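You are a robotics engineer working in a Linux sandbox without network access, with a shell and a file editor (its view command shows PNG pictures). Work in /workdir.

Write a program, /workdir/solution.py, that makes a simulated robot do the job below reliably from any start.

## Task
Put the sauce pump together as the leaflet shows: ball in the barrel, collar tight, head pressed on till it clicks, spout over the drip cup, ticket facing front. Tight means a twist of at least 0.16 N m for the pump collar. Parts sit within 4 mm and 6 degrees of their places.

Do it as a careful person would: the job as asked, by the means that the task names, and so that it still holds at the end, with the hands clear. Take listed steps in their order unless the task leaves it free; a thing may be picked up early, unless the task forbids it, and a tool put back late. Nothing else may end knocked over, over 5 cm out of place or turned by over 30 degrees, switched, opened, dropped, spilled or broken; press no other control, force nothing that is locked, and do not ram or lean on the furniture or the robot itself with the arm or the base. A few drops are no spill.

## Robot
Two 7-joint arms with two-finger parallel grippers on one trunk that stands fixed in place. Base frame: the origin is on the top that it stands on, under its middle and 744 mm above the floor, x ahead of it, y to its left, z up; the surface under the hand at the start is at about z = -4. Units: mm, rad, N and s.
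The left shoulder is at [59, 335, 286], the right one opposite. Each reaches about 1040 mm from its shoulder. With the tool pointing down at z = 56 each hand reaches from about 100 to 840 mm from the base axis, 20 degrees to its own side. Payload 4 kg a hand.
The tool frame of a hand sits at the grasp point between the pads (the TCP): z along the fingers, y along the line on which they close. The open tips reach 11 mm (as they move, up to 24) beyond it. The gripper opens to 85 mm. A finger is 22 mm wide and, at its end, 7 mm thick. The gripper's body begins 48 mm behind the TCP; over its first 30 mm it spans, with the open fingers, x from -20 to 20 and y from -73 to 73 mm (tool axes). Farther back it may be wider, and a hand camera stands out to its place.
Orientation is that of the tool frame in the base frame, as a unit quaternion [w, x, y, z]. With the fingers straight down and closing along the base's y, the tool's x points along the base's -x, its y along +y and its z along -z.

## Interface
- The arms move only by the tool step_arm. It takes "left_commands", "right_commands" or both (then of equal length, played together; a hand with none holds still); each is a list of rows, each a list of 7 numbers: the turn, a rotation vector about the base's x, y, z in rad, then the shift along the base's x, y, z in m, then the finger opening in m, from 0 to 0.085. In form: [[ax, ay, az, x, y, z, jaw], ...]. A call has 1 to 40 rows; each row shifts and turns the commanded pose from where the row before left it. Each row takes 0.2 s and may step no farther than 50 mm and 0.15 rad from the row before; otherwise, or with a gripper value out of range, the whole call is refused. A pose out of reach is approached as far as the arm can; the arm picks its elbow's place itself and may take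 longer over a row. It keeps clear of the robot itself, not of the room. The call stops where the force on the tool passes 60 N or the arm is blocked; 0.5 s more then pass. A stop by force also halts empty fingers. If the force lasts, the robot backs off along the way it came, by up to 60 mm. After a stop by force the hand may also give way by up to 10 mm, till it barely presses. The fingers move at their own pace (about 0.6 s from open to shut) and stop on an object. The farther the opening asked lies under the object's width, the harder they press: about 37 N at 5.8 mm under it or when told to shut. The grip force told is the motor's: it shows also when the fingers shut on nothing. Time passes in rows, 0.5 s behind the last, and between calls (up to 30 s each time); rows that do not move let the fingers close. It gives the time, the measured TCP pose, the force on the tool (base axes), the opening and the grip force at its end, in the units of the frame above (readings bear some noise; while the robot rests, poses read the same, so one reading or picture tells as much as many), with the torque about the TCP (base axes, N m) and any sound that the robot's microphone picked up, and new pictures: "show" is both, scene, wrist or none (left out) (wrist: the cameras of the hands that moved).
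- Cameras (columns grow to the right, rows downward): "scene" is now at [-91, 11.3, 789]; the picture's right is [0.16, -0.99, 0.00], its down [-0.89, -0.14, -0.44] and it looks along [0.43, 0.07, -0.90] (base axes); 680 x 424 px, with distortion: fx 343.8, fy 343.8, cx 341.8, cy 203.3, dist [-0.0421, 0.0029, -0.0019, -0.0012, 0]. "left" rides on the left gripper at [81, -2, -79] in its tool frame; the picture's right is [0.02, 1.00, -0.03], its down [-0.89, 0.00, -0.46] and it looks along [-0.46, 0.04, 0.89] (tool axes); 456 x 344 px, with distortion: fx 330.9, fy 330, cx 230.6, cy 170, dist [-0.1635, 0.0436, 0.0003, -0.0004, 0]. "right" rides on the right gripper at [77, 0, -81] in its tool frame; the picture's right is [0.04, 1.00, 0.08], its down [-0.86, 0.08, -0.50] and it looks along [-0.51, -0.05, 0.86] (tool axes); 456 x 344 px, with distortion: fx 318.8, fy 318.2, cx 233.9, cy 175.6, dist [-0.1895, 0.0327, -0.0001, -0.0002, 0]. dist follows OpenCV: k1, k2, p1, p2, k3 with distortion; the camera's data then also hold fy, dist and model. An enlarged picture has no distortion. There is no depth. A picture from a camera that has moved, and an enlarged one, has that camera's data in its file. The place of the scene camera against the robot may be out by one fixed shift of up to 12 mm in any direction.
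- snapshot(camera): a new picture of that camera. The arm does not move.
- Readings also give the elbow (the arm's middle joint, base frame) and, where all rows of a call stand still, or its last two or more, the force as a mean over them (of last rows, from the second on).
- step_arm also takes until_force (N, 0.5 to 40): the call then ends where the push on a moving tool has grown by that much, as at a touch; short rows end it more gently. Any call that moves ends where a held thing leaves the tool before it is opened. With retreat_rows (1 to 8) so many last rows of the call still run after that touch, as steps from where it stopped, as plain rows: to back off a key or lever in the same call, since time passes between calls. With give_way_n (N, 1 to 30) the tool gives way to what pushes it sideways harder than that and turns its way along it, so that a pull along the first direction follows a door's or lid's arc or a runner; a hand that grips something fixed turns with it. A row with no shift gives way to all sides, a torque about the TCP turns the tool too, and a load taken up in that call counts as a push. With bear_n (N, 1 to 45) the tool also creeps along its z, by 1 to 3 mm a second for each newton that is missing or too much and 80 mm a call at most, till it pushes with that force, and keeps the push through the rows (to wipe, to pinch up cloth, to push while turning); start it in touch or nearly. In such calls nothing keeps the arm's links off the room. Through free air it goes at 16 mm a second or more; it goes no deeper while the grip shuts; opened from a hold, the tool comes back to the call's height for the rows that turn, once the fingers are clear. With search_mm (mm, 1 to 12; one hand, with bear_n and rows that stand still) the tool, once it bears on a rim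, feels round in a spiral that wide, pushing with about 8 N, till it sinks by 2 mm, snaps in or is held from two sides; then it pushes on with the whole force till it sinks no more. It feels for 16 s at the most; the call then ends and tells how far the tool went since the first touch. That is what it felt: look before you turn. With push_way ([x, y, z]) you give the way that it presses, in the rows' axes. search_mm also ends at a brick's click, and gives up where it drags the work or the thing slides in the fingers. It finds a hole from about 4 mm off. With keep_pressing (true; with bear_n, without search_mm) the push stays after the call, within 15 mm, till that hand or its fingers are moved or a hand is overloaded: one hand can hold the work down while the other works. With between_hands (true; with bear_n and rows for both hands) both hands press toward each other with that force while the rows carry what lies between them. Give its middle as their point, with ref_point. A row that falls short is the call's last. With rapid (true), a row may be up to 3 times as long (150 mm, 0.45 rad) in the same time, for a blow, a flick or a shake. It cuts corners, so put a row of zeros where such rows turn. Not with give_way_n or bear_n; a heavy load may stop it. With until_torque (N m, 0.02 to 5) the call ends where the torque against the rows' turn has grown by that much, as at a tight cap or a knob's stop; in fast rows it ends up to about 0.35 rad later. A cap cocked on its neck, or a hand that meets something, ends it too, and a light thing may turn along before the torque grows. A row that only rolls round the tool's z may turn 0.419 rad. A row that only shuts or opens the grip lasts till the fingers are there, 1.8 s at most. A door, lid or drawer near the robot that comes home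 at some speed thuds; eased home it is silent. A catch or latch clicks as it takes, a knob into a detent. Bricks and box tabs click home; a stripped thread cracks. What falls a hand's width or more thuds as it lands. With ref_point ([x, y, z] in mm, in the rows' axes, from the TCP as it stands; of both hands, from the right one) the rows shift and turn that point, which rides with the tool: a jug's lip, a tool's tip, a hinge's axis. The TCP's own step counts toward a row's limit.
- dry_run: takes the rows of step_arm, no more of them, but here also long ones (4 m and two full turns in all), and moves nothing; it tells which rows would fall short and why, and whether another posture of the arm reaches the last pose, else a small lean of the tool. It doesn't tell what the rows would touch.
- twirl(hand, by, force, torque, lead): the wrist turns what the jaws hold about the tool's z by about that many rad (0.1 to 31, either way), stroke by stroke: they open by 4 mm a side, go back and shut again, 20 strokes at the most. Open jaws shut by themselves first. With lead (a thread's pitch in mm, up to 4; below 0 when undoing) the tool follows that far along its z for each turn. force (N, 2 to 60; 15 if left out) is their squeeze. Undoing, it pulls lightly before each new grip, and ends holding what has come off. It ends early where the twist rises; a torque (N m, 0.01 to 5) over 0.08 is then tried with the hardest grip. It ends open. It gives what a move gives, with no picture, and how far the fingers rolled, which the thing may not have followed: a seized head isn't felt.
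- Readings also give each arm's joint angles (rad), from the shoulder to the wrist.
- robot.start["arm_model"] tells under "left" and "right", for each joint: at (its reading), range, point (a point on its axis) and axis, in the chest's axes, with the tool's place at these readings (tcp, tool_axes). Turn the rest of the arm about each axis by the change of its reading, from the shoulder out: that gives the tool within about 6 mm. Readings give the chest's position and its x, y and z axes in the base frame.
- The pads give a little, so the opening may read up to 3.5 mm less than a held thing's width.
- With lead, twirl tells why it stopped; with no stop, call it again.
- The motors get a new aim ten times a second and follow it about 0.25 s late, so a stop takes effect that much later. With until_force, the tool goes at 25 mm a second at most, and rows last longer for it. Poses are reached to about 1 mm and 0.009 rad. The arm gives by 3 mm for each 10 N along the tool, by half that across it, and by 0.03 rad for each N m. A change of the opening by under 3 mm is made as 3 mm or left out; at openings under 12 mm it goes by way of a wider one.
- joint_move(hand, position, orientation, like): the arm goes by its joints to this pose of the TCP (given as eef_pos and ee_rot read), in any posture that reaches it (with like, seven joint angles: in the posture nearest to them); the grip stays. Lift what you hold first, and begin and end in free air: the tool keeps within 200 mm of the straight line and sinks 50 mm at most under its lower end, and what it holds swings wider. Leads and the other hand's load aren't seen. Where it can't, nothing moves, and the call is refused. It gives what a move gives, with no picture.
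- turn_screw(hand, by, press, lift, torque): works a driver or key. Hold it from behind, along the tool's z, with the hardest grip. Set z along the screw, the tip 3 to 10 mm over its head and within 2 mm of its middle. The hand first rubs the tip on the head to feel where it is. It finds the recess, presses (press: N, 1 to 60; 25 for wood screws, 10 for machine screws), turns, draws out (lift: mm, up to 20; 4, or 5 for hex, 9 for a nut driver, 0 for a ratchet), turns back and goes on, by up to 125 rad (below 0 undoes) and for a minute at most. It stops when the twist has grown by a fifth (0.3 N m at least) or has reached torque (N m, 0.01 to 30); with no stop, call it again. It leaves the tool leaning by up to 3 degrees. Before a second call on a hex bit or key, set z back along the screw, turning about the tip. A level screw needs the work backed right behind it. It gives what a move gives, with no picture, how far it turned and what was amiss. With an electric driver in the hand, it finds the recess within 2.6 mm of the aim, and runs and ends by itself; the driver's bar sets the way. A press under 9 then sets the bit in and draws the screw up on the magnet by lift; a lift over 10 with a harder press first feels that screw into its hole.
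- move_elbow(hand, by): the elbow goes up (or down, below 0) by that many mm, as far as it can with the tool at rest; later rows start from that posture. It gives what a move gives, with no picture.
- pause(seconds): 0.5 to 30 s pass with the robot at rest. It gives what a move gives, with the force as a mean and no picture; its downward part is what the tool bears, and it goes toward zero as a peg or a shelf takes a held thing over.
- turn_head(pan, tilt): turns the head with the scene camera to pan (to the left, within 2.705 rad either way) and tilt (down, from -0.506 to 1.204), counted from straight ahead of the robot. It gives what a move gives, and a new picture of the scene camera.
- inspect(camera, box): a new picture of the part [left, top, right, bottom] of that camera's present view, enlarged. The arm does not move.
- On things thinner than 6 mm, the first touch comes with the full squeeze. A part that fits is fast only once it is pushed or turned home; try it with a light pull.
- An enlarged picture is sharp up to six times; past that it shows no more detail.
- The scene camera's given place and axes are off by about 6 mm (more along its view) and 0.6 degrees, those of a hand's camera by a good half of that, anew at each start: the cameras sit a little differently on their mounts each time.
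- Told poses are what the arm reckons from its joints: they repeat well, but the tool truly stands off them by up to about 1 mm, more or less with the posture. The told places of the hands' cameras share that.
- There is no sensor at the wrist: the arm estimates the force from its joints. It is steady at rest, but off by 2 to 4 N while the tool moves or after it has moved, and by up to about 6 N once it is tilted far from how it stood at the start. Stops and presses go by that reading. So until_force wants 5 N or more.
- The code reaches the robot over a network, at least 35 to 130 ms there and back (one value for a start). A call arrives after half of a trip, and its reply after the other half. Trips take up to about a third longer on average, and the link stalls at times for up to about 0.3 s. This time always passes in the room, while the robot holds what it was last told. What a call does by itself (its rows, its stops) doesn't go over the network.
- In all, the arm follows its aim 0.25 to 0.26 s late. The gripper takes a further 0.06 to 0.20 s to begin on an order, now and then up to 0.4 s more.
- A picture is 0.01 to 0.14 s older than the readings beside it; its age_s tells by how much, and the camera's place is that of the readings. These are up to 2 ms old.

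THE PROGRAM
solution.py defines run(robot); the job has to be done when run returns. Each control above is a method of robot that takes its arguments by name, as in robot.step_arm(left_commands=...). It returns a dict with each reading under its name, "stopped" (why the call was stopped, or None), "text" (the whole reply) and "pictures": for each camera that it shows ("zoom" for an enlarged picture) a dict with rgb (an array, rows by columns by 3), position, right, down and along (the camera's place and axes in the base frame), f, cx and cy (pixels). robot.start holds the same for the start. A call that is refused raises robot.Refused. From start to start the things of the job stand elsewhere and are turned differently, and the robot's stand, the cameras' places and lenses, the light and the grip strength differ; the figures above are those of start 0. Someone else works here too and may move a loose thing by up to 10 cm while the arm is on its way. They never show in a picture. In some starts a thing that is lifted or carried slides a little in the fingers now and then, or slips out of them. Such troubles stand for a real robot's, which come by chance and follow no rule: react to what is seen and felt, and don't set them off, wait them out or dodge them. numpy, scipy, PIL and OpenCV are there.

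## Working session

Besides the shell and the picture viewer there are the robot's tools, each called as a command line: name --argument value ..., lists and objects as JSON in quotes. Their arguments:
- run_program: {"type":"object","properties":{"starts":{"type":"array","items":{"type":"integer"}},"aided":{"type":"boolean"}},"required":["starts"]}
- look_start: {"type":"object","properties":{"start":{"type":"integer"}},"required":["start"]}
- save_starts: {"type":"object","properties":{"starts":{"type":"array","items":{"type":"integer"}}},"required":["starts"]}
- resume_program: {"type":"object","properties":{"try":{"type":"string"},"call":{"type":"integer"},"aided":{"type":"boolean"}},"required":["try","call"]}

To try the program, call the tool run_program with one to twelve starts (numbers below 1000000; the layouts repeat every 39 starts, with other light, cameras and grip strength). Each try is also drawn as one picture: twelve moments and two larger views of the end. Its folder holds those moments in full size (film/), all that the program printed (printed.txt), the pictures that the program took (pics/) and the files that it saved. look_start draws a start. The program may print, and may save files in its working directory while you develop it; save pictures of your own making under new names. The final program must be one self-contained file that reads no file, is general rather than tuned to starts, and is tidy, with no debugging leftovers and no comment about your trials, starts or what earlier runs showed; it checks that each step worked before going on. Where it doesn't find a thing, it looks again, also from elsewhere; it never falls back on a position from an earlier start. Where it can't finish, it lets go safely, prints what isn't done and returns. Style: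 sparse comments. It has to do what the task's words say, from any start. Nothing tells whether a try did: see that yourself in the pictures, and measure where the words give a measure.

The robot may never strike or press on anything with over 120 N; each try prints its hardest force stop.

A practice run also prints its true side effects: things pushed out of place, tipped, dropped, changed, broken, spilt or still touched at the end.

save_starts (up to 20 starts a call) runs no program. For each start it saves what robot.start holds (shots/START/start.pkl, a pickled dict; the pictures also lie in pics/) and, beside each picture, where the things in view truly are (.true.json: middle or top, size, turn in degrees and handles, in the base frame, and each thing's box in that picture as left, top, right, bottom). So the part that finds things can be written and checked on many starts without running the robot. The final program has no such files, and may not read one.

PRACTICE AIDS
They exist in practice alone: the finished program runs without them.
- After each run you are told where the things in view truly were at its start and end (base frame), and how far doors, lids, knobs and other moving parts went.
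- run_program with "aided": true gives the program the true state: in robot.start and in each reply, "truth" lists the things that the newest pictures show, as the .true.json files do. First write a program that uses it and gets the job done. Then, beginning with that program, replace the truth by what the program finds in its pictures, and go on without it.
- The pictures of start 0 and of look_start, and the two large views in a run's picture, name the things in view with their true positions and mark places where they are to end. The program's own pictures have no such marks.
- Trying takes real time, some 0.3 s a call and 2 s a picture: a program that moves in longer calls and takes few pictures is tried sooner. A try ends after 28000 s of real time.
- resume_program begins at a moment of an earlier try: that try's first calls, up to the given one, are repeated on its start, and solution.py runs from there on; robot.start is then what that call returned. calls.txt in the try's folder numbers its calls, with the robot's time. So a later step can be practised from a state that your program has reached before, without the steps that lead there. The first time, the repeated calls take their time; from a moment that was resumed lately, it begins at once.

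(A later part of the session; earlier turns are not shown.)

```bash
cd /workdir && cat src/50_robot.py src/55_motion.py
```

```text
# ---------------------------------------------------------------- the robot

class Trouble(Exception):
    """A step did not go as planned."""


class Missing(Trouble):
    """A thing was not found although the cameras looked everywhere."""


class Arm:
    def __init__(self, rig, side):
        self.rig, self.side, self.sign = rig, side, 1 if side == "left" else -1
        self.lens = Lens(side, rig.readings["pictures"][side])
        self.mount = inverse(self.at) @ told_pose(self.lens.data)
        self.shoulder = np.array([60.0, 330.0 * self.sign, 286.0])
        self.sweep = Body(side + " upper arm", ARM_SWEEP, on(*self.shoulder[:2]))
        self.aim, self.samples, self.jaw, self.load = self.at, 1, 85.0, None

    def reading(self, name):
        return np.array(self.rig.readings[f"{self.side}_{name}"])

    @property
    def at(self):
        rotation = Rotation.from_quat(np.roll(self.reading("ee_rot"), -1))
        return pose(self.reading("eef_pos"), rotation.as_matrix())

    @property
    def opening(self):
        return float(self.reading("opening"))

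    @property
    def is_gripping(self):
        return self.opening > self.jaw + 1.2

    @property
    def held(self):
        return self.load.moved(self.at @ self.load.at)

    def bodies(self):
        wrist, elbow = self.shoulder + self.wrist(self.at), self.reading("elbow")
        links = Body(self.side + " arm", [rod(self.shoulder, elbow, 54), rod(elbow, wrist, 48)])
        return [hand_model(self.side + " hand", self.opening).moved(self.at), links] + ([self.held] if self.load else [])

    def wrist(self, T):
        return T[:3, 3] - WRIST_TO_TCP * T[:3, 2] - self.shoulder

    def posture(self, T):
        """The wrist's azimuth, radius and height, the hand's roll from outward, and its tilt."""
        wrist, tilt = self.wrist(T), swing(-EZ, T[:3, 2])
        roll = wrap(heading(turn(-tilt) @ T[:3, 0]) - heading(wrist))
        return np.array([heading(wrist), norm(wrist[:2]), wrist[2], roll, *tilt[:2]])

    def pose_of(self, posture):
        azimuth, radius, height, roll, *tilt = posture
        R = turn([*tilt, 0]) @ turn(EZ * (azimuth + roll)) @ DOWN
        return pose(self.shoulder + radius * level(azimuth) + height * EZ + WRIST_TO_TCP * R[:, 2], R)

    def present_posture(self):
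        posture, roll = self.posture(self.aim), -self.sign * self.reading("joint angles")[6]
        posture[3] = roll + wrap(posture[3] - roll)
        return posture

    def within_reach(self, T):
        """The nearest pose at the same height that the wrist can take."""
        wrist = self.wrist(T)
        limits = np.sqrt(np.maximum(np.square(REACH) - wrist[2] ** 2, 200 ** 2))
        outward = level(heading(wrist))
        T = shifted(T, outward * (np.clip(norm(wrist[:2]), *limits) - norm(wrist[:2])))
        return pose(T[:3, 3], turn(np.cross(outward, EZ) * max(self.bend(T) - BEND, 0)) @ T[:3, :3])

    def bend(self, T):
        """The angle between forearm and tool, with the elbow up."""
        wrist = self.wrist(T)
        span = norm(wrist)
        pitch = np.arcsin(wrist[2] / span) - np.arccos((FOREARM ** 2 + span ** 2 - UPPER_ARM ** 2) / (2 * FOREARM * span))
        return np.arccos((np.cos(pitch) * level(heading(wrist)) + np.sin(pitch) * EZ) @ T[:3, 2])

    def reaches(self, T):
        wrist = self.wrist(T)
        return REACH[0] < norm(wrist) < REACH[1] and norm(wrist[:2]) > 200 and 0.15 < self.bend(T) < BEND

    def gaze(self, target, distance, roll, slant):
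        """The tool pose that aims the camera at a point, rolled from outward and slanted from straight down."""
        R = turn(EZ * (heading(target - self.shoulder) + roll)) @ turn(EY * slant) @ DOWN
        R = R @ turn(swing(self.mount[:3, 2], EZ))
        camera = pose(R=R) @ self.mount @ self.lens.fix
        return pose(target - camera[:3, 3] - distance * camera[:3, 2], R)

    def rows(self, poses, stride, twist=0.14):
        rows = []
        for a, b in zip([self.aim] + list(poses), poses):
            rotation, shift = rotvec_of(b[:3, :3] @ a[:3, :3].T), b[:3, 3] - a[:3, 3]
            count = int(max(norm(shift) / stride, norm(rotation) / twist)) + 1
            rows += [np.r_[rotation / count, shift / count / 1000, self.jaw / 1000].tolist()] * count
        return rows

    def can_follow(self, poses):
        rows = self.rows(poses[::-len(poses) // 20][::-1], 1e3, 1.5)
        return "every row is in reach" in self.rig.call("dry_run", **{self.side + "_commands": rows})["text"]

    def follow(self, poses, stride=48.0, rest=0, **options):
        """Moves through the poses and keeps track of the commanded pose."""
        rows = self.rows(poses, stride) + [[0.0] * 6 + [self.jaw / 1000]] * rest
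        start, goal = self.aim, poses[-1] if len(poses) else self.aim
        for k in range(0, len(rows), 40):
            reply = self.rig.call("step_arm", **{self.side + "_commands": rows[k:k + 40]}, **options)
            if reply["stopped"] or "out of reach" in reply["text"]:
                break
        miss = self.at[:3, 3] - goal[:3, 3]
        if "row's line" in (reply["stopped"] or ""):
            way = unit(goal[:3, 3] - start[:3, 3])
            self.aim = shifted(goal, way * (miss @ way))
        elif reply["stopped"] or "bear_n" in options or not is_near(self.at, goal, 1.8, 0.02):
            self.aim, self.samples = self.at, 1
        elif len(poses) and not options:
            self.samples = min(self.samples + 1, 8)
            self.aim = shifted(goal, miss / self.samples)
        else:
            self.aim = goal
        return reply

    def move(self, poses, stride=48.0):
        """Moves through free air."""
        if not poses:
            return
        stopped = self.follow(poses, stride, rest=1)["stopped"]
        if not stopped and not is_near(self.aim, poses[-1], 1.8, 0.02) and is_near(self.at, poses[-1], 30, 0.1):
            stopped = self.follow(poses[-1:], stride, rest=1)["stopped"]
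        if stopped or not is_near(self.at, poses[-1], 10, 0.06):
            raise Trouble(f"the {self.side} hand did not arrive ({stopped or 'out of reach'})")

    def jump(self, T):
        """Tries to go to a pose by the joints, into a posture far from their ends."""
        azimuth, _, _, roll, *_ = self.posture(T)
        with suppress(Trouble):
            self.rig.call("joint_move", hand=self.side, position=T[:3, 3].tolist(),
                          orientation=np.roll(Rotation.from_matrix(T[:3, :3]).as_quat(), 1).tolist(),
                          like=[-self.sign * azimuth, 0.4, 0, 1.3, 0, 1.4, -self.sign * roll])
        self.aim, self.samples = self.at, 1
        return is_near(self.at, T, 10, 0.06)

    def rise(self, height):
        self.move([shifted(self.aim, height * EZ)], stride=15)

    def draw_back(self, height):
        """Rises by a height along the tool's own axis."""
        self.move([self.within_reach(shifted(self.aim, height * self.aim[:3, 2] / self.aim[2, 2]))], stride=15)

    def set_jaw(self, jaw):
        self.jaw = float(jaw)
        self.follow([], rest=2)

    def lower(self, goal, force):
        """Goes to the goal or to a touch, and returns how far it stayed above the goal."""
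        self.follow([goal], stride=5, until_force=force)
        return self.at[2, 3] - goal[2, 3]


class Rig:
    """The robot with its latest readings, arms and cameras."""

    def __init__(self, robot):
        self.robot, self.readings, self.sounds = robot, dict(robot.start), ""
        self.arms = [Arm(self, "left"), Arm(self, "right")]
        self.scene = Lens("scene", robot.start["pictures"]["scene"])
        self.lenses = [self.scene] + [arm.lens for arm in self.arms]
        self.head = told_pose(self.scene.data)
        self.fixtures = [MAST] + [Body(arm.side + " base", ARM_BASE, on(*arm.shoulder[:2])) for arm in self.arms]

    def call(self, name, **arguments):
        try:
            reply = getattr(self.robot, name)(**arguments)
        except self.robot.Refused as refusal:
            raise Trouble(f"{name} was refused: {refusal}") from refusal
        self.readings.update(reply)
        self.sounds += str(reply.get("heard") or "")
        return reply

    def bodies(self, besides=None):
        return self.fixtures + [body for arm in self.arms if arm is not besides for body in arm.bodies()]

    def turn_head(self, pan, tilt):
        self.head = told_pose(self.call("turn_head", pan=pan, tilt=tilt)["pictures"]["scene"])

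    def viewpoint(self, lens):
        told = [arm.at @ arm.mount for arm in self.arms if arm.lens is lens] or [self.head]
        return told[0] @ lens.fix

    def enlarge(self, lens, low, high):
        box = np.r_[np.maximum(low, 0), np.minimum(high, lens.size)].tolist()
        return self.call("inspect", camera=lens.name, box=box)["pictures"]["zoom"]

    def close_up(self, lens, points, border):
        """A picture of some points with a border in mm, enlarged no more than is sharp."""
        at = self.viewpoint(lens)
        pixels, border = lens.pixels(at, points), border * lens.data["f"] / norm(points.mean(0) - at[:3, 3])
        half = lens.size * np.clip(np.max((np.ptp(pixels, axis=0) + 2 * border) / lens.size), 1 / 6, 1) / 2
        middle = np.clip((pixels.min(0) + pixels.max(0)) / 2, half, lens.size - half)
        return self.enlarge(lens, middle - half, middle + half)

    def mosaic(self, lens, low, high, columns, rows):
        """One picture of a box, put together from enlarged tiles."""
        size = (high - low) / (columns, rows)
        tiles = [self.enlarge(lens, low + size * cell - 2, low + size * cell + size + 2)
                 for cell in itertools.product(range(columns), range(rows))]
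        return stitched(self.enlarge(lens, low, high), tiles)


# ---------------------------------------------------------------- travel

class Mover:
    """Takes the hands from place to place without touching anything."""

    ROOM, ALOFT = 22.0, 460.0
    WAYS = [EZ] + [unit(level(k * PI / 4) + slope * EZ) for slope in (1, 0) for k in range(8)]

    def __init__(self, rig, world):
        self.rig, self.world = rig, world
        self.busy, self.failures = None, []

    def gauge(self, arm, jaw):
        """A function that tells how much room a hand and its load have at a pose."""
        points = np.vstack([body.cloud for body in self.rig.bodies(arm) + self.world.without() + [arm.sweep]])
        riders = [hand_model("hand", jaw)] + ([arm.load] if arm.load else [])

        def room(T):
            bodies = [rider.moved(T @ rider.at) for rider in riders]
            return min(min(body.clearance(points, self.ROOM), body.foot - self.world.table) for body in bodies)

        return room

    def climb(self, arm, T, jaw, top):
        """Poses from T up to a height that edge away from whatever is near."""
        room = self.gauge(arm, jaw)
        path, here = [T], room(T)
        least = min(here - 1.5, 12)
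        while T[2, 3] < top and len(path) < 50:
            stride, choices = np.clip(1.4 * here, 5, 30), []
            for way in self.WAYS:
                step = arm.within_reach(shifted(T, way * stride))
                choices.append((room(step), step))
                if choices[-1][0] >= (self.ROOM if here > 4 or way is not EZ else least):
                    break
            here, T = max(choices, key=lambda choice: choice[0] + 0.3 * choice[1][2, 3])
            if here < least:
                break
            path.append(T)
        return path

    def arc(self, arm, a, b):
        """Poses from a to b that swing round the shoulder and keep the wrist off its stop."""
        start, end, roll = arm.posture(a), arm.posture(b), arm.present_posture()[3]
        start[3] = roll + wrap(start[3] - roll)
        change = end - start
        turning = np.hypot(change[0] + change[3], norm(change[4:]))
        count = int(max(turning / 0.13, norm(b[:3, 3] - a[:3, 3]) / 38)) + 1
        poses = [arm.pose_of(start + change * k / count) for k in range(1, count + 1)]
        for T, z in zip(poses, np.linspace(a[2, 3], b[2, 3], count + 1)[1:]):
            T[2, 3] = z
        return [arm.within_reach(T) for T in poses]

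    def routes(self, arm, goal, jaw, heights):
        """Ways to the goal as (up, across, down), the low and roomy ones first."""
        legs = self.climb(arm, arm.aim, arm.opening, heights[-1]), self.climb(arm, goal, jaw, heights[-1])
        room, narrow = self.gauge(arm, max(arm.opening, jaw)), []
        for height in heights:
            if all(leg[-1][2, 3] >= height for leg in legs):
                up, down = (leg[:1 + sum(T[2, 3] < height for T in leg)] for leg in legs)
                across = self.arc(arm, up[-1], down[-1])
                width, route = min(map(room, up[-1:] + across)), (up[1:], across, down[-2::-1])
                if width >= self.ROOM:
                    yield route
                elif width >= 5:
                    narrow.append((width, route))
        yield from (route for _, route in sorted(narrow, key=first, reverse=True))

    def travel(self, arm, goal, jaw=None):
        """Takes a hand to a pose. A new opening is set on the way, where there is room for it."""
        jaw = arm.jaw if jaw is None else jaw
        if is_near(arm.aim, goal, 3, 0.03) and jaw == arm.jaw:
            return
        heights = max(arm.aim[2, 3], goal[2, 3]) + np.array([0, 15, 40, 70, 110, 150, 200, 260, 330])
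        for up, across, down in itertools.islice(self.routes(arm, goal, jaw, heights), 4):
            route = up + across + down
            if arm.can_follow(route):
                if jaw != arm.jaw:
                    arm.move(up)
                    arm.set_jaw(jaw)
                    route = across + down
                return arm.move(route)
        for up, across, down in self.routes(arm, goal, jaw, [self.ALOFT]):
            arm.move(up)
            arm.set_jaw(jaw)
            for k in 0, len(across) // 3, 2 * len(across) // 3, len(across) - 1:
                if arm.jump(across[k]) and arm.can_follow(across[k:] + down):
                    return arm.move(across[k:] + down)
        raise Trouble(f"there is no clear way for the {arm.side} hand")

    def park(self, arm):
        """Puts a hand aside, from where its camera watches the stand."""
        place = np.array([230.0, 600 * arm.sign, 350])
        out = heading(place - (self.world["stand"].origin if "stand" in self.world.bodies else (350, 0, 0)))
        self.travel(arm, pose(place, turn(level(out + PI / 2) * 0.5) @ turn(EZ * out) @ DOWN), 85.0)

    def park_all(self, besides=None):
        for arm in sorted(self.rig.arms, key=lambda arm: -abs(arm.aim[1, 3])):
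            if arm is not besides:
                self.park(arm)

    def bring(self, arm, goal, jaw=None):
        """Travels with the other hand out of the way. A goal that can't be reached is avoided from then on."""
        self.park_all(besides=arm)
        self.busy = arm
        try:
            self.travel(arm, goal, jaw)
        except Trouble:
            self.failures.append((arm, goal))
            raise

    def effort(self, arm, T):
        """How awkward a pose is for an arm."""
        roll, stretch = abs(arm.posture(T)[3]), norm(arm.wrist(T))
        if roll > 2.7 or T[2, 2] > -0.5 or not (arm.reaches(T) and arm.reaches(shifted(T, 50 * EZ))):
            return np.inf
        cost = 6 * ramp(roll, 1.5, 2.7) ** 2 + 3 * ramp(stretch, 640, 720) ** 2 + 3 * ramp(stretch, 330, 256) ** 2
        cost += 6 * ramp(T[2, 2], -0.7, -0.5)
        cost += sum(10 * ramp(np.abs(T - F)[:3, :3].max(), 0.9, 0) for other, F in self.failures
                    if other is arm and norm((T - F)[:2, 3]) < 50)
        return cost + 0.1 * roll + 0.2 * np.abs(T - arm.aim)[:3, :3].max() + 0.001 * norm((T - arm.aim)[:3, 3])

    def crowding(self, T, jaw, ignored):
        """How near a hand comes to other things at a pose or a little above, and how much they block its camera."""
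        hand, bodies = hand_model("hand", jaw).moved(T), self.world.without(*ignored)
        points = np.vstack([body.cloud for body in bodies] + [body.cloud - 25 * EZ for body in bodies if body.name == "head"])
        room = hand.clearance(points[points[:, 2] > hand.foot - 0.3], 16)
        room = min([room] + [hand.clearance(body.cloud) - 10 for body in self.rig.fixtures])
        if room < 1.5 or hand.foot < self.world.table + 0.4:
            return np.inf
        tips = hand.point(circle(8) * 10 + EZ * fingertip(jaw))
        hidden = ~in_sight(tips, hand.point((80, 0, -80)) + 30 * EZ, bodies, 15)
        return 14 * ramp(room, 16, 1.5) ** 2 + 3 * hidden.mean()

    def best_pose(self, options, jaw, ignored=(), limit=np.inf):
        """The cheapest of some (arm, tool pose) pairs, as (cost, arm, pose)."""
        best = limit, None, None
        for effort, arm, T in sorted(((self.effort(*option), *option) for option in options), key=first):
            if effort >= best[0]:
                break
            cost = effort + self.crowding(T, jaw, ignored)
            if cost < best[0]:
                best = cost, arm, T
        return best

    def visit(self, options, jaw, ignored=(), lift=0.0):
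        """Brings a hand over the best of some (arm, tool pose) pairs, and returns that pair."""
        for _ in range(4):
            _, arm, T = self.best_pose(options, jaw, ignored)
            if arm is None:
                break
            try:
                self.bring(arm, shifted(T, lift * EZ), jaw)
                return arm, T
            except Trouble:
                options = [option for option in options if option[1] is not T]
        raise Trouble("neither hand can get there")
```

```bash
cd /workdir && cat src/20_models.py src/70_plan.py
```

```text
# ---------------------------------------------------------------- models, at nominal size

def both(half):
    return -half, half


def on(x, y, z=0.0):
    return pose((x, y, z))


def rod(start, end, radius):
    way = end - start
    return Round("robot", (-radius, norm(way) + radius), radius, at=pose(start, turn(swing(EZ, way))))


SHAPES = {
    "stand": [Block("steel", (-127, 62.8), (-136.3, 63.5), (0, 5)),
              Block("steel", both(58.25), both(58.25), (5, 80), wall=5.5, rims=(1,)),
              Round("steel", (5, 10), 25.5, 23, on(-95, 0)),
              Block("black", both(7.4), both(32.7), (5, 18.5), wall=(4.6, 5), at=on(-48.6, -100))],
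    "pot": [Block("black", both(49.9), both(49.9), (0, 100.6), wall=3, corner=6),
            Block("black", both(47), both(47), (0, 3), rims=())],
    "lid": [Block("white", both(46), both(46), (0, 5.7), wall=3, rims=()),
            Block("white", both(54), both(54), (5.7, 8.8), bore=15.6),
            Round("white", (8.8, 27.8), 19.1, 15.6, rims=(1,))],
    "barrel": [Round("white", (0, 48), 5.8, rims=(0,)),
               Round("white", (48, 55.8), (5.8, 15), rims=()),
               Round("white", (55.8, 113.6), 15, 11.9, rims=(0,), mouth=False),
               Round("white", (113.6, 116.5), 18.8, 11.9, mouth=False),
               Round("white", (116.5, 128.9), 15, 11.9, rims=(1,))],
    "ball": [Sphere("chrome", 6.65, on(0, 0, 6.65))],
    "spring": [Coil("wire", 10.4, 0.6, (0, 1, 7, 8), (0.8, 2.95, 31.8, 33.9))],
    "plunger": [Round("blue", (0, 12.6), 11.3),
                Round("mirror", (12.6, 56.6), 5.75),
                Round("mirror", (56.6, 65.4), 4.25, rims=(1,)),
                Round("chrome", (65.4, 66.7), (4.25, 3.15), rims=(1,), sides=False)],
    "collar": [Round("black", (0, 26), 25.2, 20, rims=(0,)),
               Round("black", (25, 26), 20, rims=(), sides=False),
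               Round("black", (26, 30.3), 25.2, 6.7, rims=(1,))],
    "head": [Round("red", (0, 9.75), 10.9, rims=(0,)),
             Round("red", (9.75, 23.6), 16.25),
             Round("red", (23.6, 26), (15, 10), rims=(), sides=False),
             Round("red", (16, 95), 4.2, at=pose((0, 0, 17.1), turn(EY * -1.591)), rims=()),
             Sphere("red", 4.2, on(-94.3, 0, 15.2)),
             Round("red", (1, 15), 4.2, at=on(-94.3, 0), rims=())],
    "cup": [Round("white", (0, 3), (21.05, 21.45), rims=(0,)),
            Round("white", (3, 9.5), (21.45, 22.3), (18.7, 19.5), rims=()),
            Round("white", (9.5, 24.6), (22.3, 26.05), (19.5, 23.3), rims=(1,))],
    "ticket": [Block("yellow", both(1.8), both(26.1), (0, 44.2))],
    "rest": [Block("green", (2.7, 19.1), both(33.6), (0, 14.7)),
             Block("green", (-19.1, -2.7), both(33.6), (0, 14.7)),
             Block("green", both(2.7), both(33.6), (0, 5), rims=())],
    "board": [Block("green", both(67), both(67), (0, 5)),
              Round("green", (5, 43.8), 10.3, 6.3, on(38.7, 33.8), rims=(1,)),
              Round("green", (5, 13), 16.1, 12.2, on(38.7, -33.8), rims=(1,)),
              Round("green", (5, 13), 15.7, 11.8, on(-38.7, 33.8), rims=(1,)),
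              Round("green", (5, 7.3), 9.2, 5.5, on(-38.7, -33.8), rims=(1,), sides=False)],
}

# How a thing is found: a paint that shows in a spot of some radius round an anchor point, the search span and
# step, its turn symmetry (0 is round) and the turns from upright into the other ways that it can lie.
Looks = namedtuple("Looks", "paint anchor radius span step symmetry lying")
LOOKS = {
    "stand": Looks("steel", (-25, -25, 30), 70, 50, 3.5, 1, []),
    "board": Looks("green", (0, 0, 5), 50, 25, 2.5, 1, []),
    "rest": Looks("green", (0, 0, 10), 20, 16, 1.7, 2, []),
    "pot": Looks("black", (0, 0, 50), 45, 25, 2.5, 4, [EY * PI / 2]),
    "lid": Looks("white", (0, 0, 10), 40, 30, 2.5, 4, [EY * PI]),
    "barrel": Looks("white", (0, 0, 90), 12, 24, 1.7, 0, [EY * 1.51]),
    "ball": Looks("chrome", (0, 0, 6.65), 4, 12, 0.9, 0, []),
    "spring": Looks("wire", (0, 0, 17), 9, 14, 1.3, 0, [EY * PI / 2]),
    "plunger": Looks("blue", (0, 0, 7), 8, 14, 1.3, 0, [EY * 1.69]),
    "collar": Looks("black", (0, 0, 15), 20, 20, 1.7, 0, [EY * PI, EY * PI / 2]),
    "head": Looks("red", (0, 0, 17), 13, 10, 2.0, 1, [EX * PI, EX * PI / 2, EX * -PI / 2]),
    "cup": Looks("white", (0, 0, 12), 20, 24, 1.7, 0, [EY * PI, EY * 1.37]),
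    "ticket": Looks("yellow", (0, 0, 25), 8, 18, 1.3, 2, [EY * PI / 2]),
}

MAST = Body("mast", [Round("robot", (0, 60), 62),
                     Round("robot", (60, 130), 30),
                     Block("robot", (-115, 60), both(26), (128, 152)),
                     rod(np.array([-22, 0, 160]), np.array([-150, 0, 620]), 22)])
ARM_BASE = [Block("robot", both(49), both(49), (-10, 6)), Round("robot", (6, 340), 49)]
ARM_SWEEP = [Round("robot", (200, 520), (65, 120))]
LEAFLET_FOOT = [Block("paper", (-52, 100), both(205), (0, 25))]
UPPER_ARM, FOREARM, WRIST_TO_TCP = 421.0, 314.0, 309.5
REACH, BEND = (256, 720), 1.97


def leaflet_shape(stretch):
    return [Block("paper", (0, 2), both(210), (0, 323 * stretch), at=pose((-70, 0, 2), turn(EY * 0.61)))]


def carton_shape(stretch):
    return [Block("brown", both(75), both(120), (0, 200 * stretch))]


def fingertip(jaw):
    """How far the fingertips reach beyond the TCP at an opening."""
    return np.sqrt(57.3 ** 2 - (jaw / 2 - 5.6) ** 2) - 33.25


def pad_model(name, jaw, at):
    """The light strips on the finger pads' near sides, and the pads' far edges."""
    length, solids = fingertip(jaw) - np.array([37.44, 5]), []
    for side in (1, -1):
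        solids += [Block("robot", (10.99, 11), side * (jaw / 2 + np.array([1.57, 6.61])), length, rims=(0,)),
                   Block("robot", (-11, -10.99), side * (jaw / 2 + np.array([0, 0.01])), length, rims=(0,))]
    return Body(name, solids, at)


@lru_cache
def hand_model(name, jaw):
    """The room taken by the gripper with its camera and wrist, in the tool frame."""
    tip, half, span = fingertip(jaw), jaw / 2, 62 + 12 * jaw / 85
    finger = [(11, 0, 6.6, tip - 37.5, tip),
              (7, 2, 13.5, tip - 40, tip - 6),
              (12, 2, 21, tip - 46, tip - 38.5),
              (12, 2, 28, -48, tip - 42.5),
              (12, 2, 32, -48, tip - 47.5),
              (19.5, 1, 14, -48, tip - 41),
              (14, 2, (31 + span - half) / 2, -48, tip - 51),
              (14, 2, span - half, -48, -42)]
    solids = [Block("robot", both(x), (side * (half + inner), side * (half + outer)), z)
              for x, inner, outer, *z in finger for side in (1, -1)]
    solids += [Block("robot", both(20), both(span), (-95, -48)),
               Block("robot", both(33), both(43), (-98, -62)),
               Round("robot", (-135, -98), 39),
               Round("robot", (-360, -135), 47),
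               Block("robot", (-56, -30), both(25), (-124, -82)),
               Block("robot", (30, 100), both(24), (-125, -76)),
               Block("robot", (37, 80), both(46), (-177, -135))]
    return Body(name, solids)


# ---------------------------------------------------------------- choosing a hand and a grip

# Where a part is held: the point between the pads, the closing direction, the width there,
# how far along the part the fingertips go, and a cost for holds that are meant for tight places.
Hold = namedtuple("Hold", "point across width floor cost", defaults=[0.0])
HOLDS = {
    "pot": [Hold((0, 48.4, 92), EY, 3, 80), Hold((0, -48.4, 92), EY, 3, 80, 1)],
    "lid": [Hold((0, 0, 20), level(k * PI / 8), 39.9, 11, 0.1 * k) for k in range(4)] + [Hold((0, 44.5, 1.5), EY, 3, 5)],
    "barrel": [Hold((0, 0, 124), EY, 30, 118), Hold((0, 0, 85), EY, 30, 60, 10)],
    "ball": [Hold((0, 0, 6.65), EY, 13.3, 3)],
    "spring": [Hold((0, 0, 30), EY, 20.8, 22), Hold((0, 0, 20), EY, 20.8, 9, 10)],
    "plunger": [Hold((0, 0, 46), EY, 11.5, 32), Hold((0, 0, 53), EY, 11.5, 46, 4), Hold((0, 0, 28), EY, 11.5, 15, 10),
                Hold((0, 0, 63), EY, 8.5, 57.5, 10)],
    "collar": [Hold((0, 0, 24), EY, 50.4, 17), Hold((0, 0, 29), EY, 50.4, 26.5, 6), Hold((0, 0, 12), EY, 50.4, 3, 6)],
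    "head": [Hold((0, 0, 17), EY, 32.5, 8), Hold((-94.3, 0, 5), EX, 8.4, 7.5), Hold((-30, 0, 16.5), EZ, 8.4, -20, 60)],
    "cup": [Hold((0, 0, 22), EY, 51.5, 11), Hold((0, 0, 8), EY, 46, 14)],
    "ticket": [Hold((0, 0, 37), EX, 3.6, 28), Hold((0, 0, 38), EY, 52.2, 16, 10)],
}
SLENDER = "barrel", "ball", "spring", "plunger", "ticket"
PAD, LEAN = 11.0, 0.96
TILTS = [sign * tilt for tilt in (0, 0.21, 0.42, 0.63, 0.8, LEAN) for sign in (1, -1)][1:]

Grip = namedtuple("Grip", "cost tool width jaw")
Plan = namedtuple("Plan", "cost arm grip pick")


def is_upright(body):
    return body.axis[2] > 0.9


def symmetry_of(name):
    return 1 if name == "ticket" else LOOKS[name].symmetry


def spins(at, symmetry):
    count = symmetry or 24
    return [at @ upright(0, 2 * PI * k / count) for k in range(count)]


def nearest_spin(at, like, symmetry):
    """A pose turned about its own axis, within a symmetry, to come nearest to another."""
    R = at[:3, :3].T @ like[:3, :3]
    angle = np.arctan2(R[1, 0] - R[0, 1], R[0, 0] + R[1, 1])
    return at @ upright(0, angle - wrap(angle, 2 * PI / symmetry) if symmetry else angle)


def pad_spots(limits, width):
    """Good points between the pads to hold a part at, each with a cost.

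    No pad's corner passes the limits, which are (way in the tool's axes, distance from the point).
    """
    x, depth = np.mgrid[-10:10.1:0.5, 0.5:14.1:0.25]
    fits = np.all([PAD * abs(way[0]) - x * way[0] + depth * way[2] < limit + 0.01 for way, limit in limits], 0)
    x, depth = x[:, 0], np.where(fits, depth, 0.01).max(1)
    risk = 1 / depth + 1 / (PAD - np.abs(x))
    best = risk.argmin()
    return [(np.array([x[k], 0, fingertip(width) - depth[k]]), 2 * risk[k] + abs(x[k] - x[best]))
            for k in best + np.array([0, -8, 8, -15, 15]) if 0 <= k < len(x) and risk[k] < min(risk[best] + 0.25, 2.5)]


def grips_on(body):
    """The ways to hold a body as it lies, with the tool's pose in the body's frame, plainest first."""
    down, grips = -EZ if is_upright(body) else -body.at[2, :3], []
    for hold, side, tilt in itertools.product(HOLDS[body.name], (1, -1), TILTS):
        point, width, y = np.multiply(hold.point, body.scale), hold.width * body.scale, side * hold.across
        height = body.point(hold.point)[2] - body.foot
        to_floor = hold.floor * body.scale - point[2]
        limits = [(EZ * np.sign(to_floor), abs(to_floor)), (down, height - min(0.2 * height, 2))]
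        if abs(down @ y) < 0.45 and (to_floor < 0 or down[2] > -0.5):
            y = unit(y - down * (down @ y)) if abs(down @ y) < 0.16 else y
            z = turn(y * tilt) @ unit(down - y * (down @ y))
            R = np.column_stack([np.cross(y, z), y, z])
            for (spot, risk), gap in itertools.product(pad_spots([(way @ R, limit) for way, limit in limits], width), (7, 3)):
                cost = hold.cost + risk + 10 * tilt ** 2 + 2 * abs(tilt) + 0.5 * (7 - gap)
                grips.append(Grip(cost, pose(point - R @ spot, R), width, max(width + 2 * gap, 12.5)))
    return sorted(grips, key=lambda grip: grip.cost)


def righted(load):
    """The turn of a held body when the hand leans as far as it can toward setting it upright."""
    R = DOWN @ load.at[:3, :3]
    lean = swing(R[:, 2], EZ)
    return turn(unit(lean) * min(norm(lean), LEAN)) @ R


def plan_transfer(mover, body, seat):
    """The best way to take a body to a seat or, with no seat, to take it so that it can be set down better."""
    best = Plan(np.inf, None, None, None)
    stances = spins(body.at, symmetry_of(body.name) if abs(body.axis[2]) > 0.9 else 1)
    for grip, arm in itertools.product(grips_on(body), mover.rig.arms):
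        cost = grip.cost
        if not seat and body.name not in SLENDER:
            cost += 60 * max(np.arccos(np.clip(-grip.tool[2, 2], -1, 1)) - LEAN - 0.3, 0)
        if cost >= best.cost or hand_model("hand", grip.jaw).moved(body.at @ grip.tool).clearance(body.cloud, 2) < 0.5:
            continue
        picking, _, pick = mover.best_pose([(arm, at @ grip.tool) for at in stances], grip.jaw, [body.name], best.cost - cost)
        placing, place = 0.0, pick
        if seat and pick is not None:
            options = seat.options(arm, grip.tool, grip.width)
            placing, _, place = mover.best_pose(options, grip.jaw, [body.name], best.cost - cost - picking)
        if place is not None:
            best = Plan(cost + picking + placing, arm, grip, pick)
    return best if best.arm else None
```

```bash
cd /workdir && cat src/60_sight.py; cat hooks.py
```

```text
# ---------------------------------------------------------------- looking

def read_print(pictures, ticket):
    """Turns the ticket's frame so that its print faces along minus x, with the blank margin at the foot."""
    flip, backward, inverted = pose(EZ * ticket.height, turn(EX * PI)), 0.0, 0.0
    ticket = ticket.moved(ticket.at @ flip) if ticket.axis[2] < 0 else ticket
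    y, z = np.mgrid[-20:21:2, 16:41:2].reshape(2, -1)
    for picture in pictures:
        facing = unit(picture.eye - ticket.middle) @ ticket.at[:3, 0]
        face = ticket.point(np.c_[np.full(len(y), 2 * np.sign(facing)), y, z])
        pixels = picture.project(face)
        seen = picture.inside(pixels) & in_sight(face, picture.eye, picture.others(ticket))
        if abs(facing) > 0.15 and seen.sum() > 80:
            light, top = sample(picture.image, pixels)[:, 1], seen & (z > 33)
            ink = light < 0.7 * np.percentile(light[seen], 85)
            printed = ramp(ink[seen].mean(), 0.03, 0.15)
            backward += facing * seen.mean() * (printed - 0.5)
            if top.sum() > 50:
                inverted += abs(facing) * printed * (0.5 - ramp(ink[top].mean(), 0.01, 0.08))
    return ticket.moved(ticket.at @ (flip if inverted > 0.15 else HERE) @ upright(0, PI * (backward > 0)))


def agreement(pictures, body):
    """How well the pictures show a body where it is thought to be, from 0 to 1."""
    weights, scores = weights_of(pictures, body), np.array([picture.score(body, 0.5, 0.85) for picture in pictures])
    return weights @ scores - 0.5 * np.sqrt(weights @ (scores - weights @ scores) ** 2)


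def settle(pictures, guess):
    """The pose of a thing that lies near a guess and may be tilted in any way."""
    span, blur, weights = 12 + 0.4 * guess.reach, 1 + guess.reach / 25, weights_of(pictures, guess) + 0.2
    centred = pose(-guess.scale * guess.local(guess.middle))
    turns = Rotation.random(2400 // (LOOKS[guess.name].symmetry or 4), 0).as_matrix()
    tries = sorted((guess.moved(pose(guess.middle, R) @ centred) for R in turns),
                   key=lambda body: -weights @ [picture.best_shift(body, span, blur, 0.85)[1] for picture in pictures])
    for count, span, width in (30, span, 2 * blur), (8, 2 * blur, blur):
        tries = [fit(pictures, [Estimate(body, span, 0.2, 0.001, pose(body.middle))], span, width, width / 4)[0]
                 for body in tries[:count]]
        tries.sort(key=lambda body: -weights @ [p.score(body, width / 4, 0.85) * p.share_seen(body) ** 0.5 for p in pictures])
    return tries[0]


class Sight:
    """Finds and measures things with all three cameras."""

    CLEAR, SURE, LIKELY = 0.62, 0.45, 0.27

    def __init__(self, rig, world, mover):
        self.rig, self.world, self.mover = rig, world, mover

    def survey(self):
        self.mover.park_all()
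        lens = self.rig.scene
        corners = lens.pixels(self.rig.head, np.array([(x, y, z) for x, z in ((-90, 0), (780, 280)) for y in both(680)]))
        data = self.rig.mosaic(lens, np.maximum(corners.min(0), 0), np.minimum(corners.max(0), lens.size), 3, 4)
        overview = Picture(data, lens, self.rig.bodies())
        self.world.map_table(overview)
        return overview

    def view(self, bodies, arm=None, border=10.0, lenses=None):
        """Close-ups of some bodies from each camera that sees them. The given arm's camera is trusted most."""
        names, robot = [body.name for body in bodies], self.rig.bodies()
        screens = [body for body in robot + self.world.without() if body.name not in names]
        points, pictures = np.vstack([thinned(body.cloud, 200) for body in bodies]), []
        for lens in lenses or self.rig.lenses:
            at = self.rig.viewpoint(lens)
            seen = points[lens.covers(at, points) & in_sight(points, at[:3, 3], screens)]
            if len(seen) > 0.08 * len(points):
                picture = Picture(self.rig.close_up(lens, seen, border), lens, robot, names, seen.mean(0))
                picture.screens = screens + bodies
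                if arm and lens is arm.lens:
                    picture.slack = 0.2
                pictures.append(picture)
        return pictures

    def measure(self, body, arm=None, span=5.0, rise=9.0):
        """The body's pose as the cameras see it now, how well they agree, and how many good views there were."""
        pictures = self.view([body], arm, span + 6)
        if not pictures:
            return body, 0.0, 0
        if body.name == "spring":
            best = max(pictures, key=lambda picture: picture.share_seen(body) * picture.density(body.middle))
            phases = [body.moved(body.at @ upright(0, k * PI / 3)) for k in range(6)]
            body = max(phases, key=lambda phase: best.best_shift(phase, span, 0.4)[1])
        gap, frame = self.world.gap_under(body), pose(pictures[0].focus)
        rests = abs(gap) < 2.4 and body.foot < self.world.table + 15
        body, rise = body.moved(shifted(body.at, -gap * rests * EZ)), 0 if rests else rise
        spin = 0.0 if is_upright(body) and not LOOKS[body.name].symmetry else 0.15
        sway, twist = spin * EZ, (0, 0, 0) if body.name == "ball" else (0.02, 0.02, 0.1)
        if body.name == "ticket" and is_upright(body):
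            frame, sway, twist = upright(body.origin, body.yaw), 0.2 * EY, (0.02, 0.06, 0.05)
        body = best_place(pictures, body, frame, (span, span, rise), sway)
        estimate = Estimate(body, (2, 2, 2 if rise else 0.3), twist, 0.01, frame)
        body = fit(pictures, [estimate], 1.0, 1.2)[0].resized(self.world.scale, pictures[0].focus)
        if body.name == "ticket":
            body = read_print(pictures, body)
        elif not LOOKS[body.name].symmetry and abs(body.axis[2]) < 0.9:
            body = body.moved(body.at @ upright(0, heading(-body.at[2, :3])))
        score = agreement(pictures, body) * (body.foot > self.world.table - 4)
        return body, score, sum(picture.share_seen(body) > 0.4 for picture in pictures)

    def measure_held(self, arm, parent):
        """Measures how a part sits in the fingers, together with the thing that is to take it."""
        frame = arm.at @ on(0, 0, fingertip(arm.opening) - 8)
        others, turns = [self.world[parent]] if parent else [], arm.load.name != "ball"
        best, found = self.LIKELY, None
        for span, twist in ((11, 0.35), (22, 1.3)):
            pictures = self.view([arm.held] + others, arm, 40 * twist)
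            held = best_place(pictures, arm.held, frame, (span, 0, span), EY * twist * turns, span / 9)
            estimates = [Estimate(held, (2, 0.4, 2), np.multiply((0.01, 0.03, 0.02), turns), 0.002, frame)]
            estimates += [Estimate(body, (1, 1, 0.3), (0.003, 0.003, 0.01), 0.001, pose(body.middle)) for body in others]
            bodies = fit(pictures, estimates, span / 11, span / 9)
            if held.name == "ticket":
                bodies[0] = read_print(pictures, bodies[0])
            score = agreement(pictures, bodies[0])
            if score > best:
                best, found = score + 0.08, bodies
            if score > self.SURE:
                break
        if not found:
            raise Trouble(f"the {arm.load.name} is not seen in the fingers")
        arm.load = found[0].moved(inverse(arm.at) @ found[0].at)
        for body in found[1:]:
            self.world.put(body)

    def point_camera(self, target, distance, slant, screens=()):
        rolls = np.linspace(-2.4, 2.4, 9)
        options = [(arm, arm.gaze(target, distance, roll, slant)) for arm in self.rig.arms for roll in rolls]
        clear = [(arm, T) for arm, T in options if in_sight(target[None], (T @ arm.mount)[:3, 3], screens)[0]]
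        return self.mover.visit(clear if len(clear) > 3 else options, 85.0)[0]

    def look_down_on(self, body):
        slant = 0.3 if body.name == "spring" else 0.0
        return self.measure(body, self.point_camera(body.middle, 290, slant, self.world.without(body.name)))

    def contents(self, barrel):
        """Which parts lie in the barrel. Seen from above, they show light against its dark floor."""
        arm = self.point_camera(barrel.point((0, 0, 70)), 290, 0.0)
        picture, = self.view([barrel], arm, lenses=[arm.lens])

        def light(radii, z):
            rings = np.vstack([circle(48) * radius + EZ * z for radius in radii])
            return sample(picture.image, picture.project(barrel.point(rings))).mean(1)

        dark, zones = 0.15 * np.median(light([16], 116)), {"ball": range(2, 6), "spring": range(6, 14)}
        return [name for name, radii in zones.items() if np.mean(light(radii, 75) < dark) < 0.43]

    def update(self, body, least=LIKELY):
        """Measures a thing where it is expected. Returns whether it is there."""
        body, score, _ = self.measure(body, self.mover.busy)
        if score >= least:
            self.world.put(body)
        return score >= least

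    def refresh(self, name):
        """Measures a thing again, and searches for it if it is not where it was."""
        if name in self.world.bodies:
            body, score, views = self.measure(self.world[name], self.mover.busy)
            if score < self.LIKELY or not views:
                body, score, views = self.look_down_on(self.world[name])
            if score >= self.LIKELY:
                self.world.put(body)
                return body
        return self.search(name)

    def search(self, name):
        self.find([name], self.survey(), aslant=name != "ball")
        if name not in self.world.bodies:
            raise Missing(f"the {name} is nowhere to be seen")
        return self.world[name]

    def check(self, names):
        """Makes sure that things still lie where they lay, as far as a camera sees them."""
        moved = []
        for body in [self.world[name] for name in names if name in self.world.bodies]:
            scores = []
            for lens in self.rig.lenses:
                if not scores or max(scores) < self.LIKELY:
                    scores += [picture.best_shift(body, 3, 0.5, True)[1] for picture in self.view([body], lenses=[lens])
                               if picture.share_seen(body) > 0.7]
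            if scores and max(scores) < self.LIKELY:
                moved.append(body.name)
        for name in moved:
            self.refresh(name)

    def calibrate(self, overview):
        """Corrects all cameras by the finger pads and by the stand seen from several sides."""
        score, stand = (self.world.matches(overview, "stand", 0 * EZ, 0) + [(0, None)])[0]
        if score < self.LIKELY:
            raise Trouble("the stand is not in sight")
        self.world.put(stand)
        self.world.find_obstacles(overview)
        pictures, pads = self.view([stand], border=30), []
        for arm in self.rig.arms:
            hand = pad_model(arm.side + " hand", arm.opening, arm.at)
            pads.append(Estimate(hand, 0.1, 0.001, 0))
            for side in (1, -1):
                pad = hand.point([(x, side * y, z) for x in both(11) for y in (42, 50) for z in (-26, 11)])
                pictures.append(Picture(self.rig.close_up(arm.lens, pad, 9), arm.lens, [hand], [hand.name], pad.mean(0)))
                pictures[-1].slack = 0.05
            for distance, roll, slant in ((330, 1.6, 0.5), (480, 0.0, 0.15), (330, -1.6, 0.5)):
                with suppress(Trouble):
                    self.mover.travel(arm, arm.within_reach(arm.gaze(stand.middle, distance, roll * arm.sign, slant)))
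                    pictures += self.view([stand], arm, 30, [arm.lens])
            self.mover.park(arm)
        for span, width in ((24, 3.0), (3, 1.0)):
            estimate = Estimate(stand, 20, (0.002, 0.002, 0.1), 0.03)
            stand = fit(pictures, [estimate] + pads, span, width, lenses=self.rig.lenses)[0]
        if agreement([p for p in pictures if p.shows(stand)], stand) < self.LIKELY:
            raise Trouble("the cameras do not agree on the stand")
        self.world.put(stand.moved(upright(stand.origin, stand.yaw)))
        self.world.table, self.world.scale = stand.origin[2], stand.scale
        self.world.map_table(overview)
        self.world.find_obstacles(overview)

    def hand_views(self):
        """Pictures from the hands into the well and all over the table."""
        well = self.world["stand"].origin
        places = [well] + [np.array([x, y * side, 0]) for x, y in ((160, 480), (400, 330), (130, 130)) for side in (1, -1)]
        for place in places:
            with suppress(Trouble):
                lens = self.point_camera(place, 430, 0.1 if place is well else 0.35).lens
                yield Picture(self.rig.mosaic(lens, np.zeros(2), 1.0 * lens.size, 2, 2), lens, self.rig.bodies())

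    def verify(self, guess, least):
        """Measures a thing where it may be, from near by if in doubt. Returns the score and the body."""
        body, score, views = self.measure(guess)
        if score > max(least, self.LIKELY) and (views < 2 or score < self.SURE):
            with suppress(Trouble):
                body, score, views = self.look_down_on(body)
        return score * (views > 0), body

    def recognise(self, picture, name, aslant):
        """Looks for a thing in a picture, upright first, and checks the likely places from all sides."""
        best, places, enough = (0.0, None), [], self.CLEAR if aslant else self.SURE
        for lying in [0 * EZ] + LOOKS[name].lying:
            matches = self.world.matches(picture, name, lying) if best[0] < enough else []
            places += matches
            for score, guess in matches[:3]:
                if score > max(0.17, 0.55 * matches[0][0]):
                    best = max(best, self.verify(guess, best[0]), key=first)
        places += [best] if best[0] > self.LIKELY else []
        for score, guess in distinct(places, 50)[:2] if aslant else ():
            if best[0] < enough and score > 0.1:
                pictures = self.view([guess], None, 15 + 0.6 * guess.reach)
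                score, body = self.verify(settle(pictures, guess), best[0]) if pictures else best
                best, enough = (score, body) if score > best[0] + 0.05 else best, self.SURE
        return best

    def find(self, names, overview, aslant=False):
        """Searches for things anew, till it is sure of each or has looked everywhere."""
        doubtful = {name: (self.LIKELY + 0.05, None) for name in names}
        for name in names:
            self.world.bodies.pop(name, None)
        for picture in itertools.chain([overview], self.hand_views()):
            for name in list(doubtful):
                score, body = self.recognise(picture, name, aslant)
                if score > self.SURE:
                    self.world.put(body)
                    del doubtful[name]
                elif score > doubtful[name][0]:
                    doubtful[name] = score, body
            if not doubtful:
                break
        for _, body in doubtful.values():
            if body:
                self.world.put(body)


import pickle,time,os,traceback
np.set_printoptions(precision=1,suppress=True,linewidth=170)
NM={'square sauce pot':'pot','sauce pot lid':'lid','pump barrel':'barrel','valve ball':'ball','pump spring':'spring','pump plunger':'plunger','drip cup':'cup','oyster sauce ticket':'ticket','pump collar':'collar','pump head':'head','ticket rest':'rest','draining board':'board','leaflet':'leaflet'}
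_H=dict(t0=time.time(),t=0,calls=0,n=0,truth={})
def log(*a): print(f"[{_H['calls']} {_H['t']:.0f}s {time.time()-_H['t0']:.0f}r]",*a,file=open('o.txt','a'))
_call=Rig.call
def _c(self,name,**k):
    r=_call(self,name,**k); _H['calls']+=1; _H['t']=r.get('t',_H['t']); _H['rig']=self
    t=r.get('truth',[]); t=t['things'] if isinstance(t,dict) else t
    for x in t:
        if x['name'] in NM: _H['truth'][NM[x['name']]]=x
    o={a:b for a,b in k.items() if 'commands' not in a}
    if name=='dry_run' and 'every row is in reach' not in r['text']: log('DRY',r['text'][:400].replace('\n',' '))
    if name in('step_arm','twirl') and (r.get('stopped') or r.get('heard') or o):
        s='left' if 'left_commands' in k or k.get('hand')=='left' else 'right'
        log(' ',name,s,o,'pos',r[s+'_eef_pos'],'F',r[s+'_force'],'open',r[s+'_opening'],'stop:',(r.get('stopped') or '')[:70],'heard:',r.get('heard'))
    print(_H['calls'],name,o,r['text'] if name!='inspect' else '',file=open('texts.txt','a'))
    return r
Rig.call=_c
def _overlay(pic,bodies,text=''):
    im=cv2.cvtColor(np.clip(pic.image,0,255).astype(np.uint8),cv2.COLOR_RGB2BGR)
    for b in bodies:
        if pic.shows(b):
            for p in pic.outline(b)[1]: cv2.circle(im,tuple(np.round(p*16).astype(int).tolist()),10,(0,255,0),-1,cv2.LINE_AA,4)
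    k=344/im.shape[0]; im=cv2.resize(im,(int(im.shape[1]*k),344),interpolation=cv2.INTER_AREA); w=im.shape[1]; im=im[:,max(w//2-228,0):w//2+228].copy()
    cv2.putText(im,text,(2,14),0,0.5,(0,0,0),3);cv2.putText(im,text,(2,14),0,0.5,(0,255,255),1)
    return im
def _dump(f,pictures,bodies):
    B=lambda b:(b.name,b.at,b.scale)
    pickle.dump(([dict({k:v for k,v in p.__dict__.items() if k not in('_fields','_paints','rules','robot')},image=cv2.imencode('.png',p.image.astype(np.uint8))[1],lens=(p.lens.name,p.lens.fix),screens=[B(b) for b in p.screens]) for p in pictures],[B(b) for b in bodies],{k:v for k,v in _H['rig'].readings.items() if k not in('pictures','arm_model')}),open(f,'wb'))
_fit=fit
def fit(pictures,estimates,*a,**k):
    if k.get('lenses') and not os.path.exists('cal.pkl'): _dump('cal.pkl',pictures,[e.body for e in estimates])
    return _fit(pictures,estimates,*a,**k)
_plan=plan_transfer
def plan_transfer(mover,body,seat):
    t=time.time(); p=_plan(mover,body,seat)
    log('plan',body.name,f'{time.time()-t:.1f}r',*((p.arm.side,f'cost {p.cost:.1f} grip {p.grip.cost:.1f} tilt {np.degrees(np.arccos(-p.pick[2,2])):.0f} roll {p.arm.posture(p.pick)[3]:.1f}') if p else ('NONE',)))
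    return p
_agree=agreement
def agreement(pictures,body):
    s=_agree(pictures,body); _H['n']+=1; t=_H['truth'].get(body.name); os.makedirs('m',exist_ok=True)
    d=[f'{p.lens.name[0]}{p.score(body,0.5,True):.2f}/{p.score(body,0.5):.2f}@{p.share_seen(body):.1f}' for p in pictures]
    c=(body.cloud.min(0)+body.cloud.max(0))/2
    log(f"m{_H['n']} {body.name} {s:.2f}",*d,'at',c,f'tilt {np.degrees(np.arccos(min(body.axis[2],1))):.1f}',*(('err',c-t['centre']) if t else ()))
    if pictures:
        cv2.imwrite(f"m/{_H['n']}.jpg",np.hstack([_overlay(p,[b for b in p.screens if p.subjects and b.name in p.subjects],f"{_H['n']} {body.name} {x}") for p,x in zip(pictures,d)]))
        _dump(f"m/{_H['n']}.pkl",pictures,[body])
    return s
import sys,types,glob
def _reg():
    m=types.ModuleType(Job.__module__); m.__dict__.update(Job.prepare.__globals__); sys.modules[Job.__module__]=m
Picture.__getstate__=lambda s:dict({k:v for k,v in s.__dict__.items() if k!='rules'},_fields={},_paints={},image=cv2.imencode('.png',s.image.astype(np.uint8))[1])
Picture.__setstate__=lambda s,d:s.__dict__.update(d,_fields={},_paints={},image=cv2.imdecode(d['image'],1))
Rig.__getstate__=lambda s:dict(s.__dict__,robot=None,readings={k:v for k,v in s.readings.items() if k!='pictures'})
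_install=Job.install
def _i(self,step):
    _reg(); log('STEP',step.part); pickle.dump((self,_H['calls']),open(f'state_{step.part}.pkl','wb')); return _install(self,step)
Job.install=_i
_init=Job.__init__; _prepare=Job.prepare
_RESUME=open('/workdir/resume.txt').read().strip() if os.path.exists('/workdir/resume.txt') else ''
def _in(self,robot):
    if _RESUME and robot.start.get('t',1)>0:
        _reg(); j,_H['calls']=pickle.load(open(_RESUME,'rb')); self.__dict__.update(j.__dict__); self.rig.robot=robot; self.resumed=True
        self.rig.readings.update({k:v for k,v in robot.pause(seconds=0.5).items()})
        for a in self.rig.arms:
            if not is_near(a.aim,a.at,3,0.03): a.aim,a.jaw=a.at,min(max(a.opening,0),85.0)
    else: _init(self,robot)
Job.__init__=_in
Job.prepare=lambda s:None if hasattr(s,'resumed') else _prepare(s)

import builtins
def print(*a,**k):
    if 'file' not in k: log('PRINT',*a)
    builtins.print(*a,**k)

import resource,random,json
_fin=Job.finish
def _f(self):
    _fin(self); log('END maxrss',resource.getrusage(resource.RUSAGE_SELF).ru_maxrss//1024,'cpu',round(time.process_time()))
Job.finish=_f
_DROP=json.load(open('/workdir/drop.json')) if os.path.exists('/workdir/drop.json') else {}
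random=random.Random(os.urandom(8))
_settle=settle
def settle(pictures,guess):
    _H['s']=_H.get('s',0)+1; os.makedirs('m',exist_ok=True); _dump(f"m/s{_H['s']}.pkl",pictures,[guess]); t=time.process_time()
    b=_settle(pictures,guess); log(f"settle s{_H['s']} {time.process_time()-t:.0f}cpu",len(pictures)); return b
_move=Arm.move
def _m(self,poses,stride=48.0):
    if self.load and len(poses)>3 and self.load.name in _DROP and random.random()<_DROP.pop(self.load.name):
        rows=self.rows(poses,stride)[:38]; k=random.randrange(1,len(rows)); rows=rows[:k]+[r[:6]+[min(self.opening+14,85)/1000] for r in rows[k:k+1]+[[0.0]*7]]
        self.rig.call('step_arm',**{self.side+'_commands':rows}); self.aim=self.at; log('DROP',self.load.name,self.at[:3,3])
        raise Trouble('dropped on purpose')
    return _move(self,poses,stride)
Arm.move=_m
```

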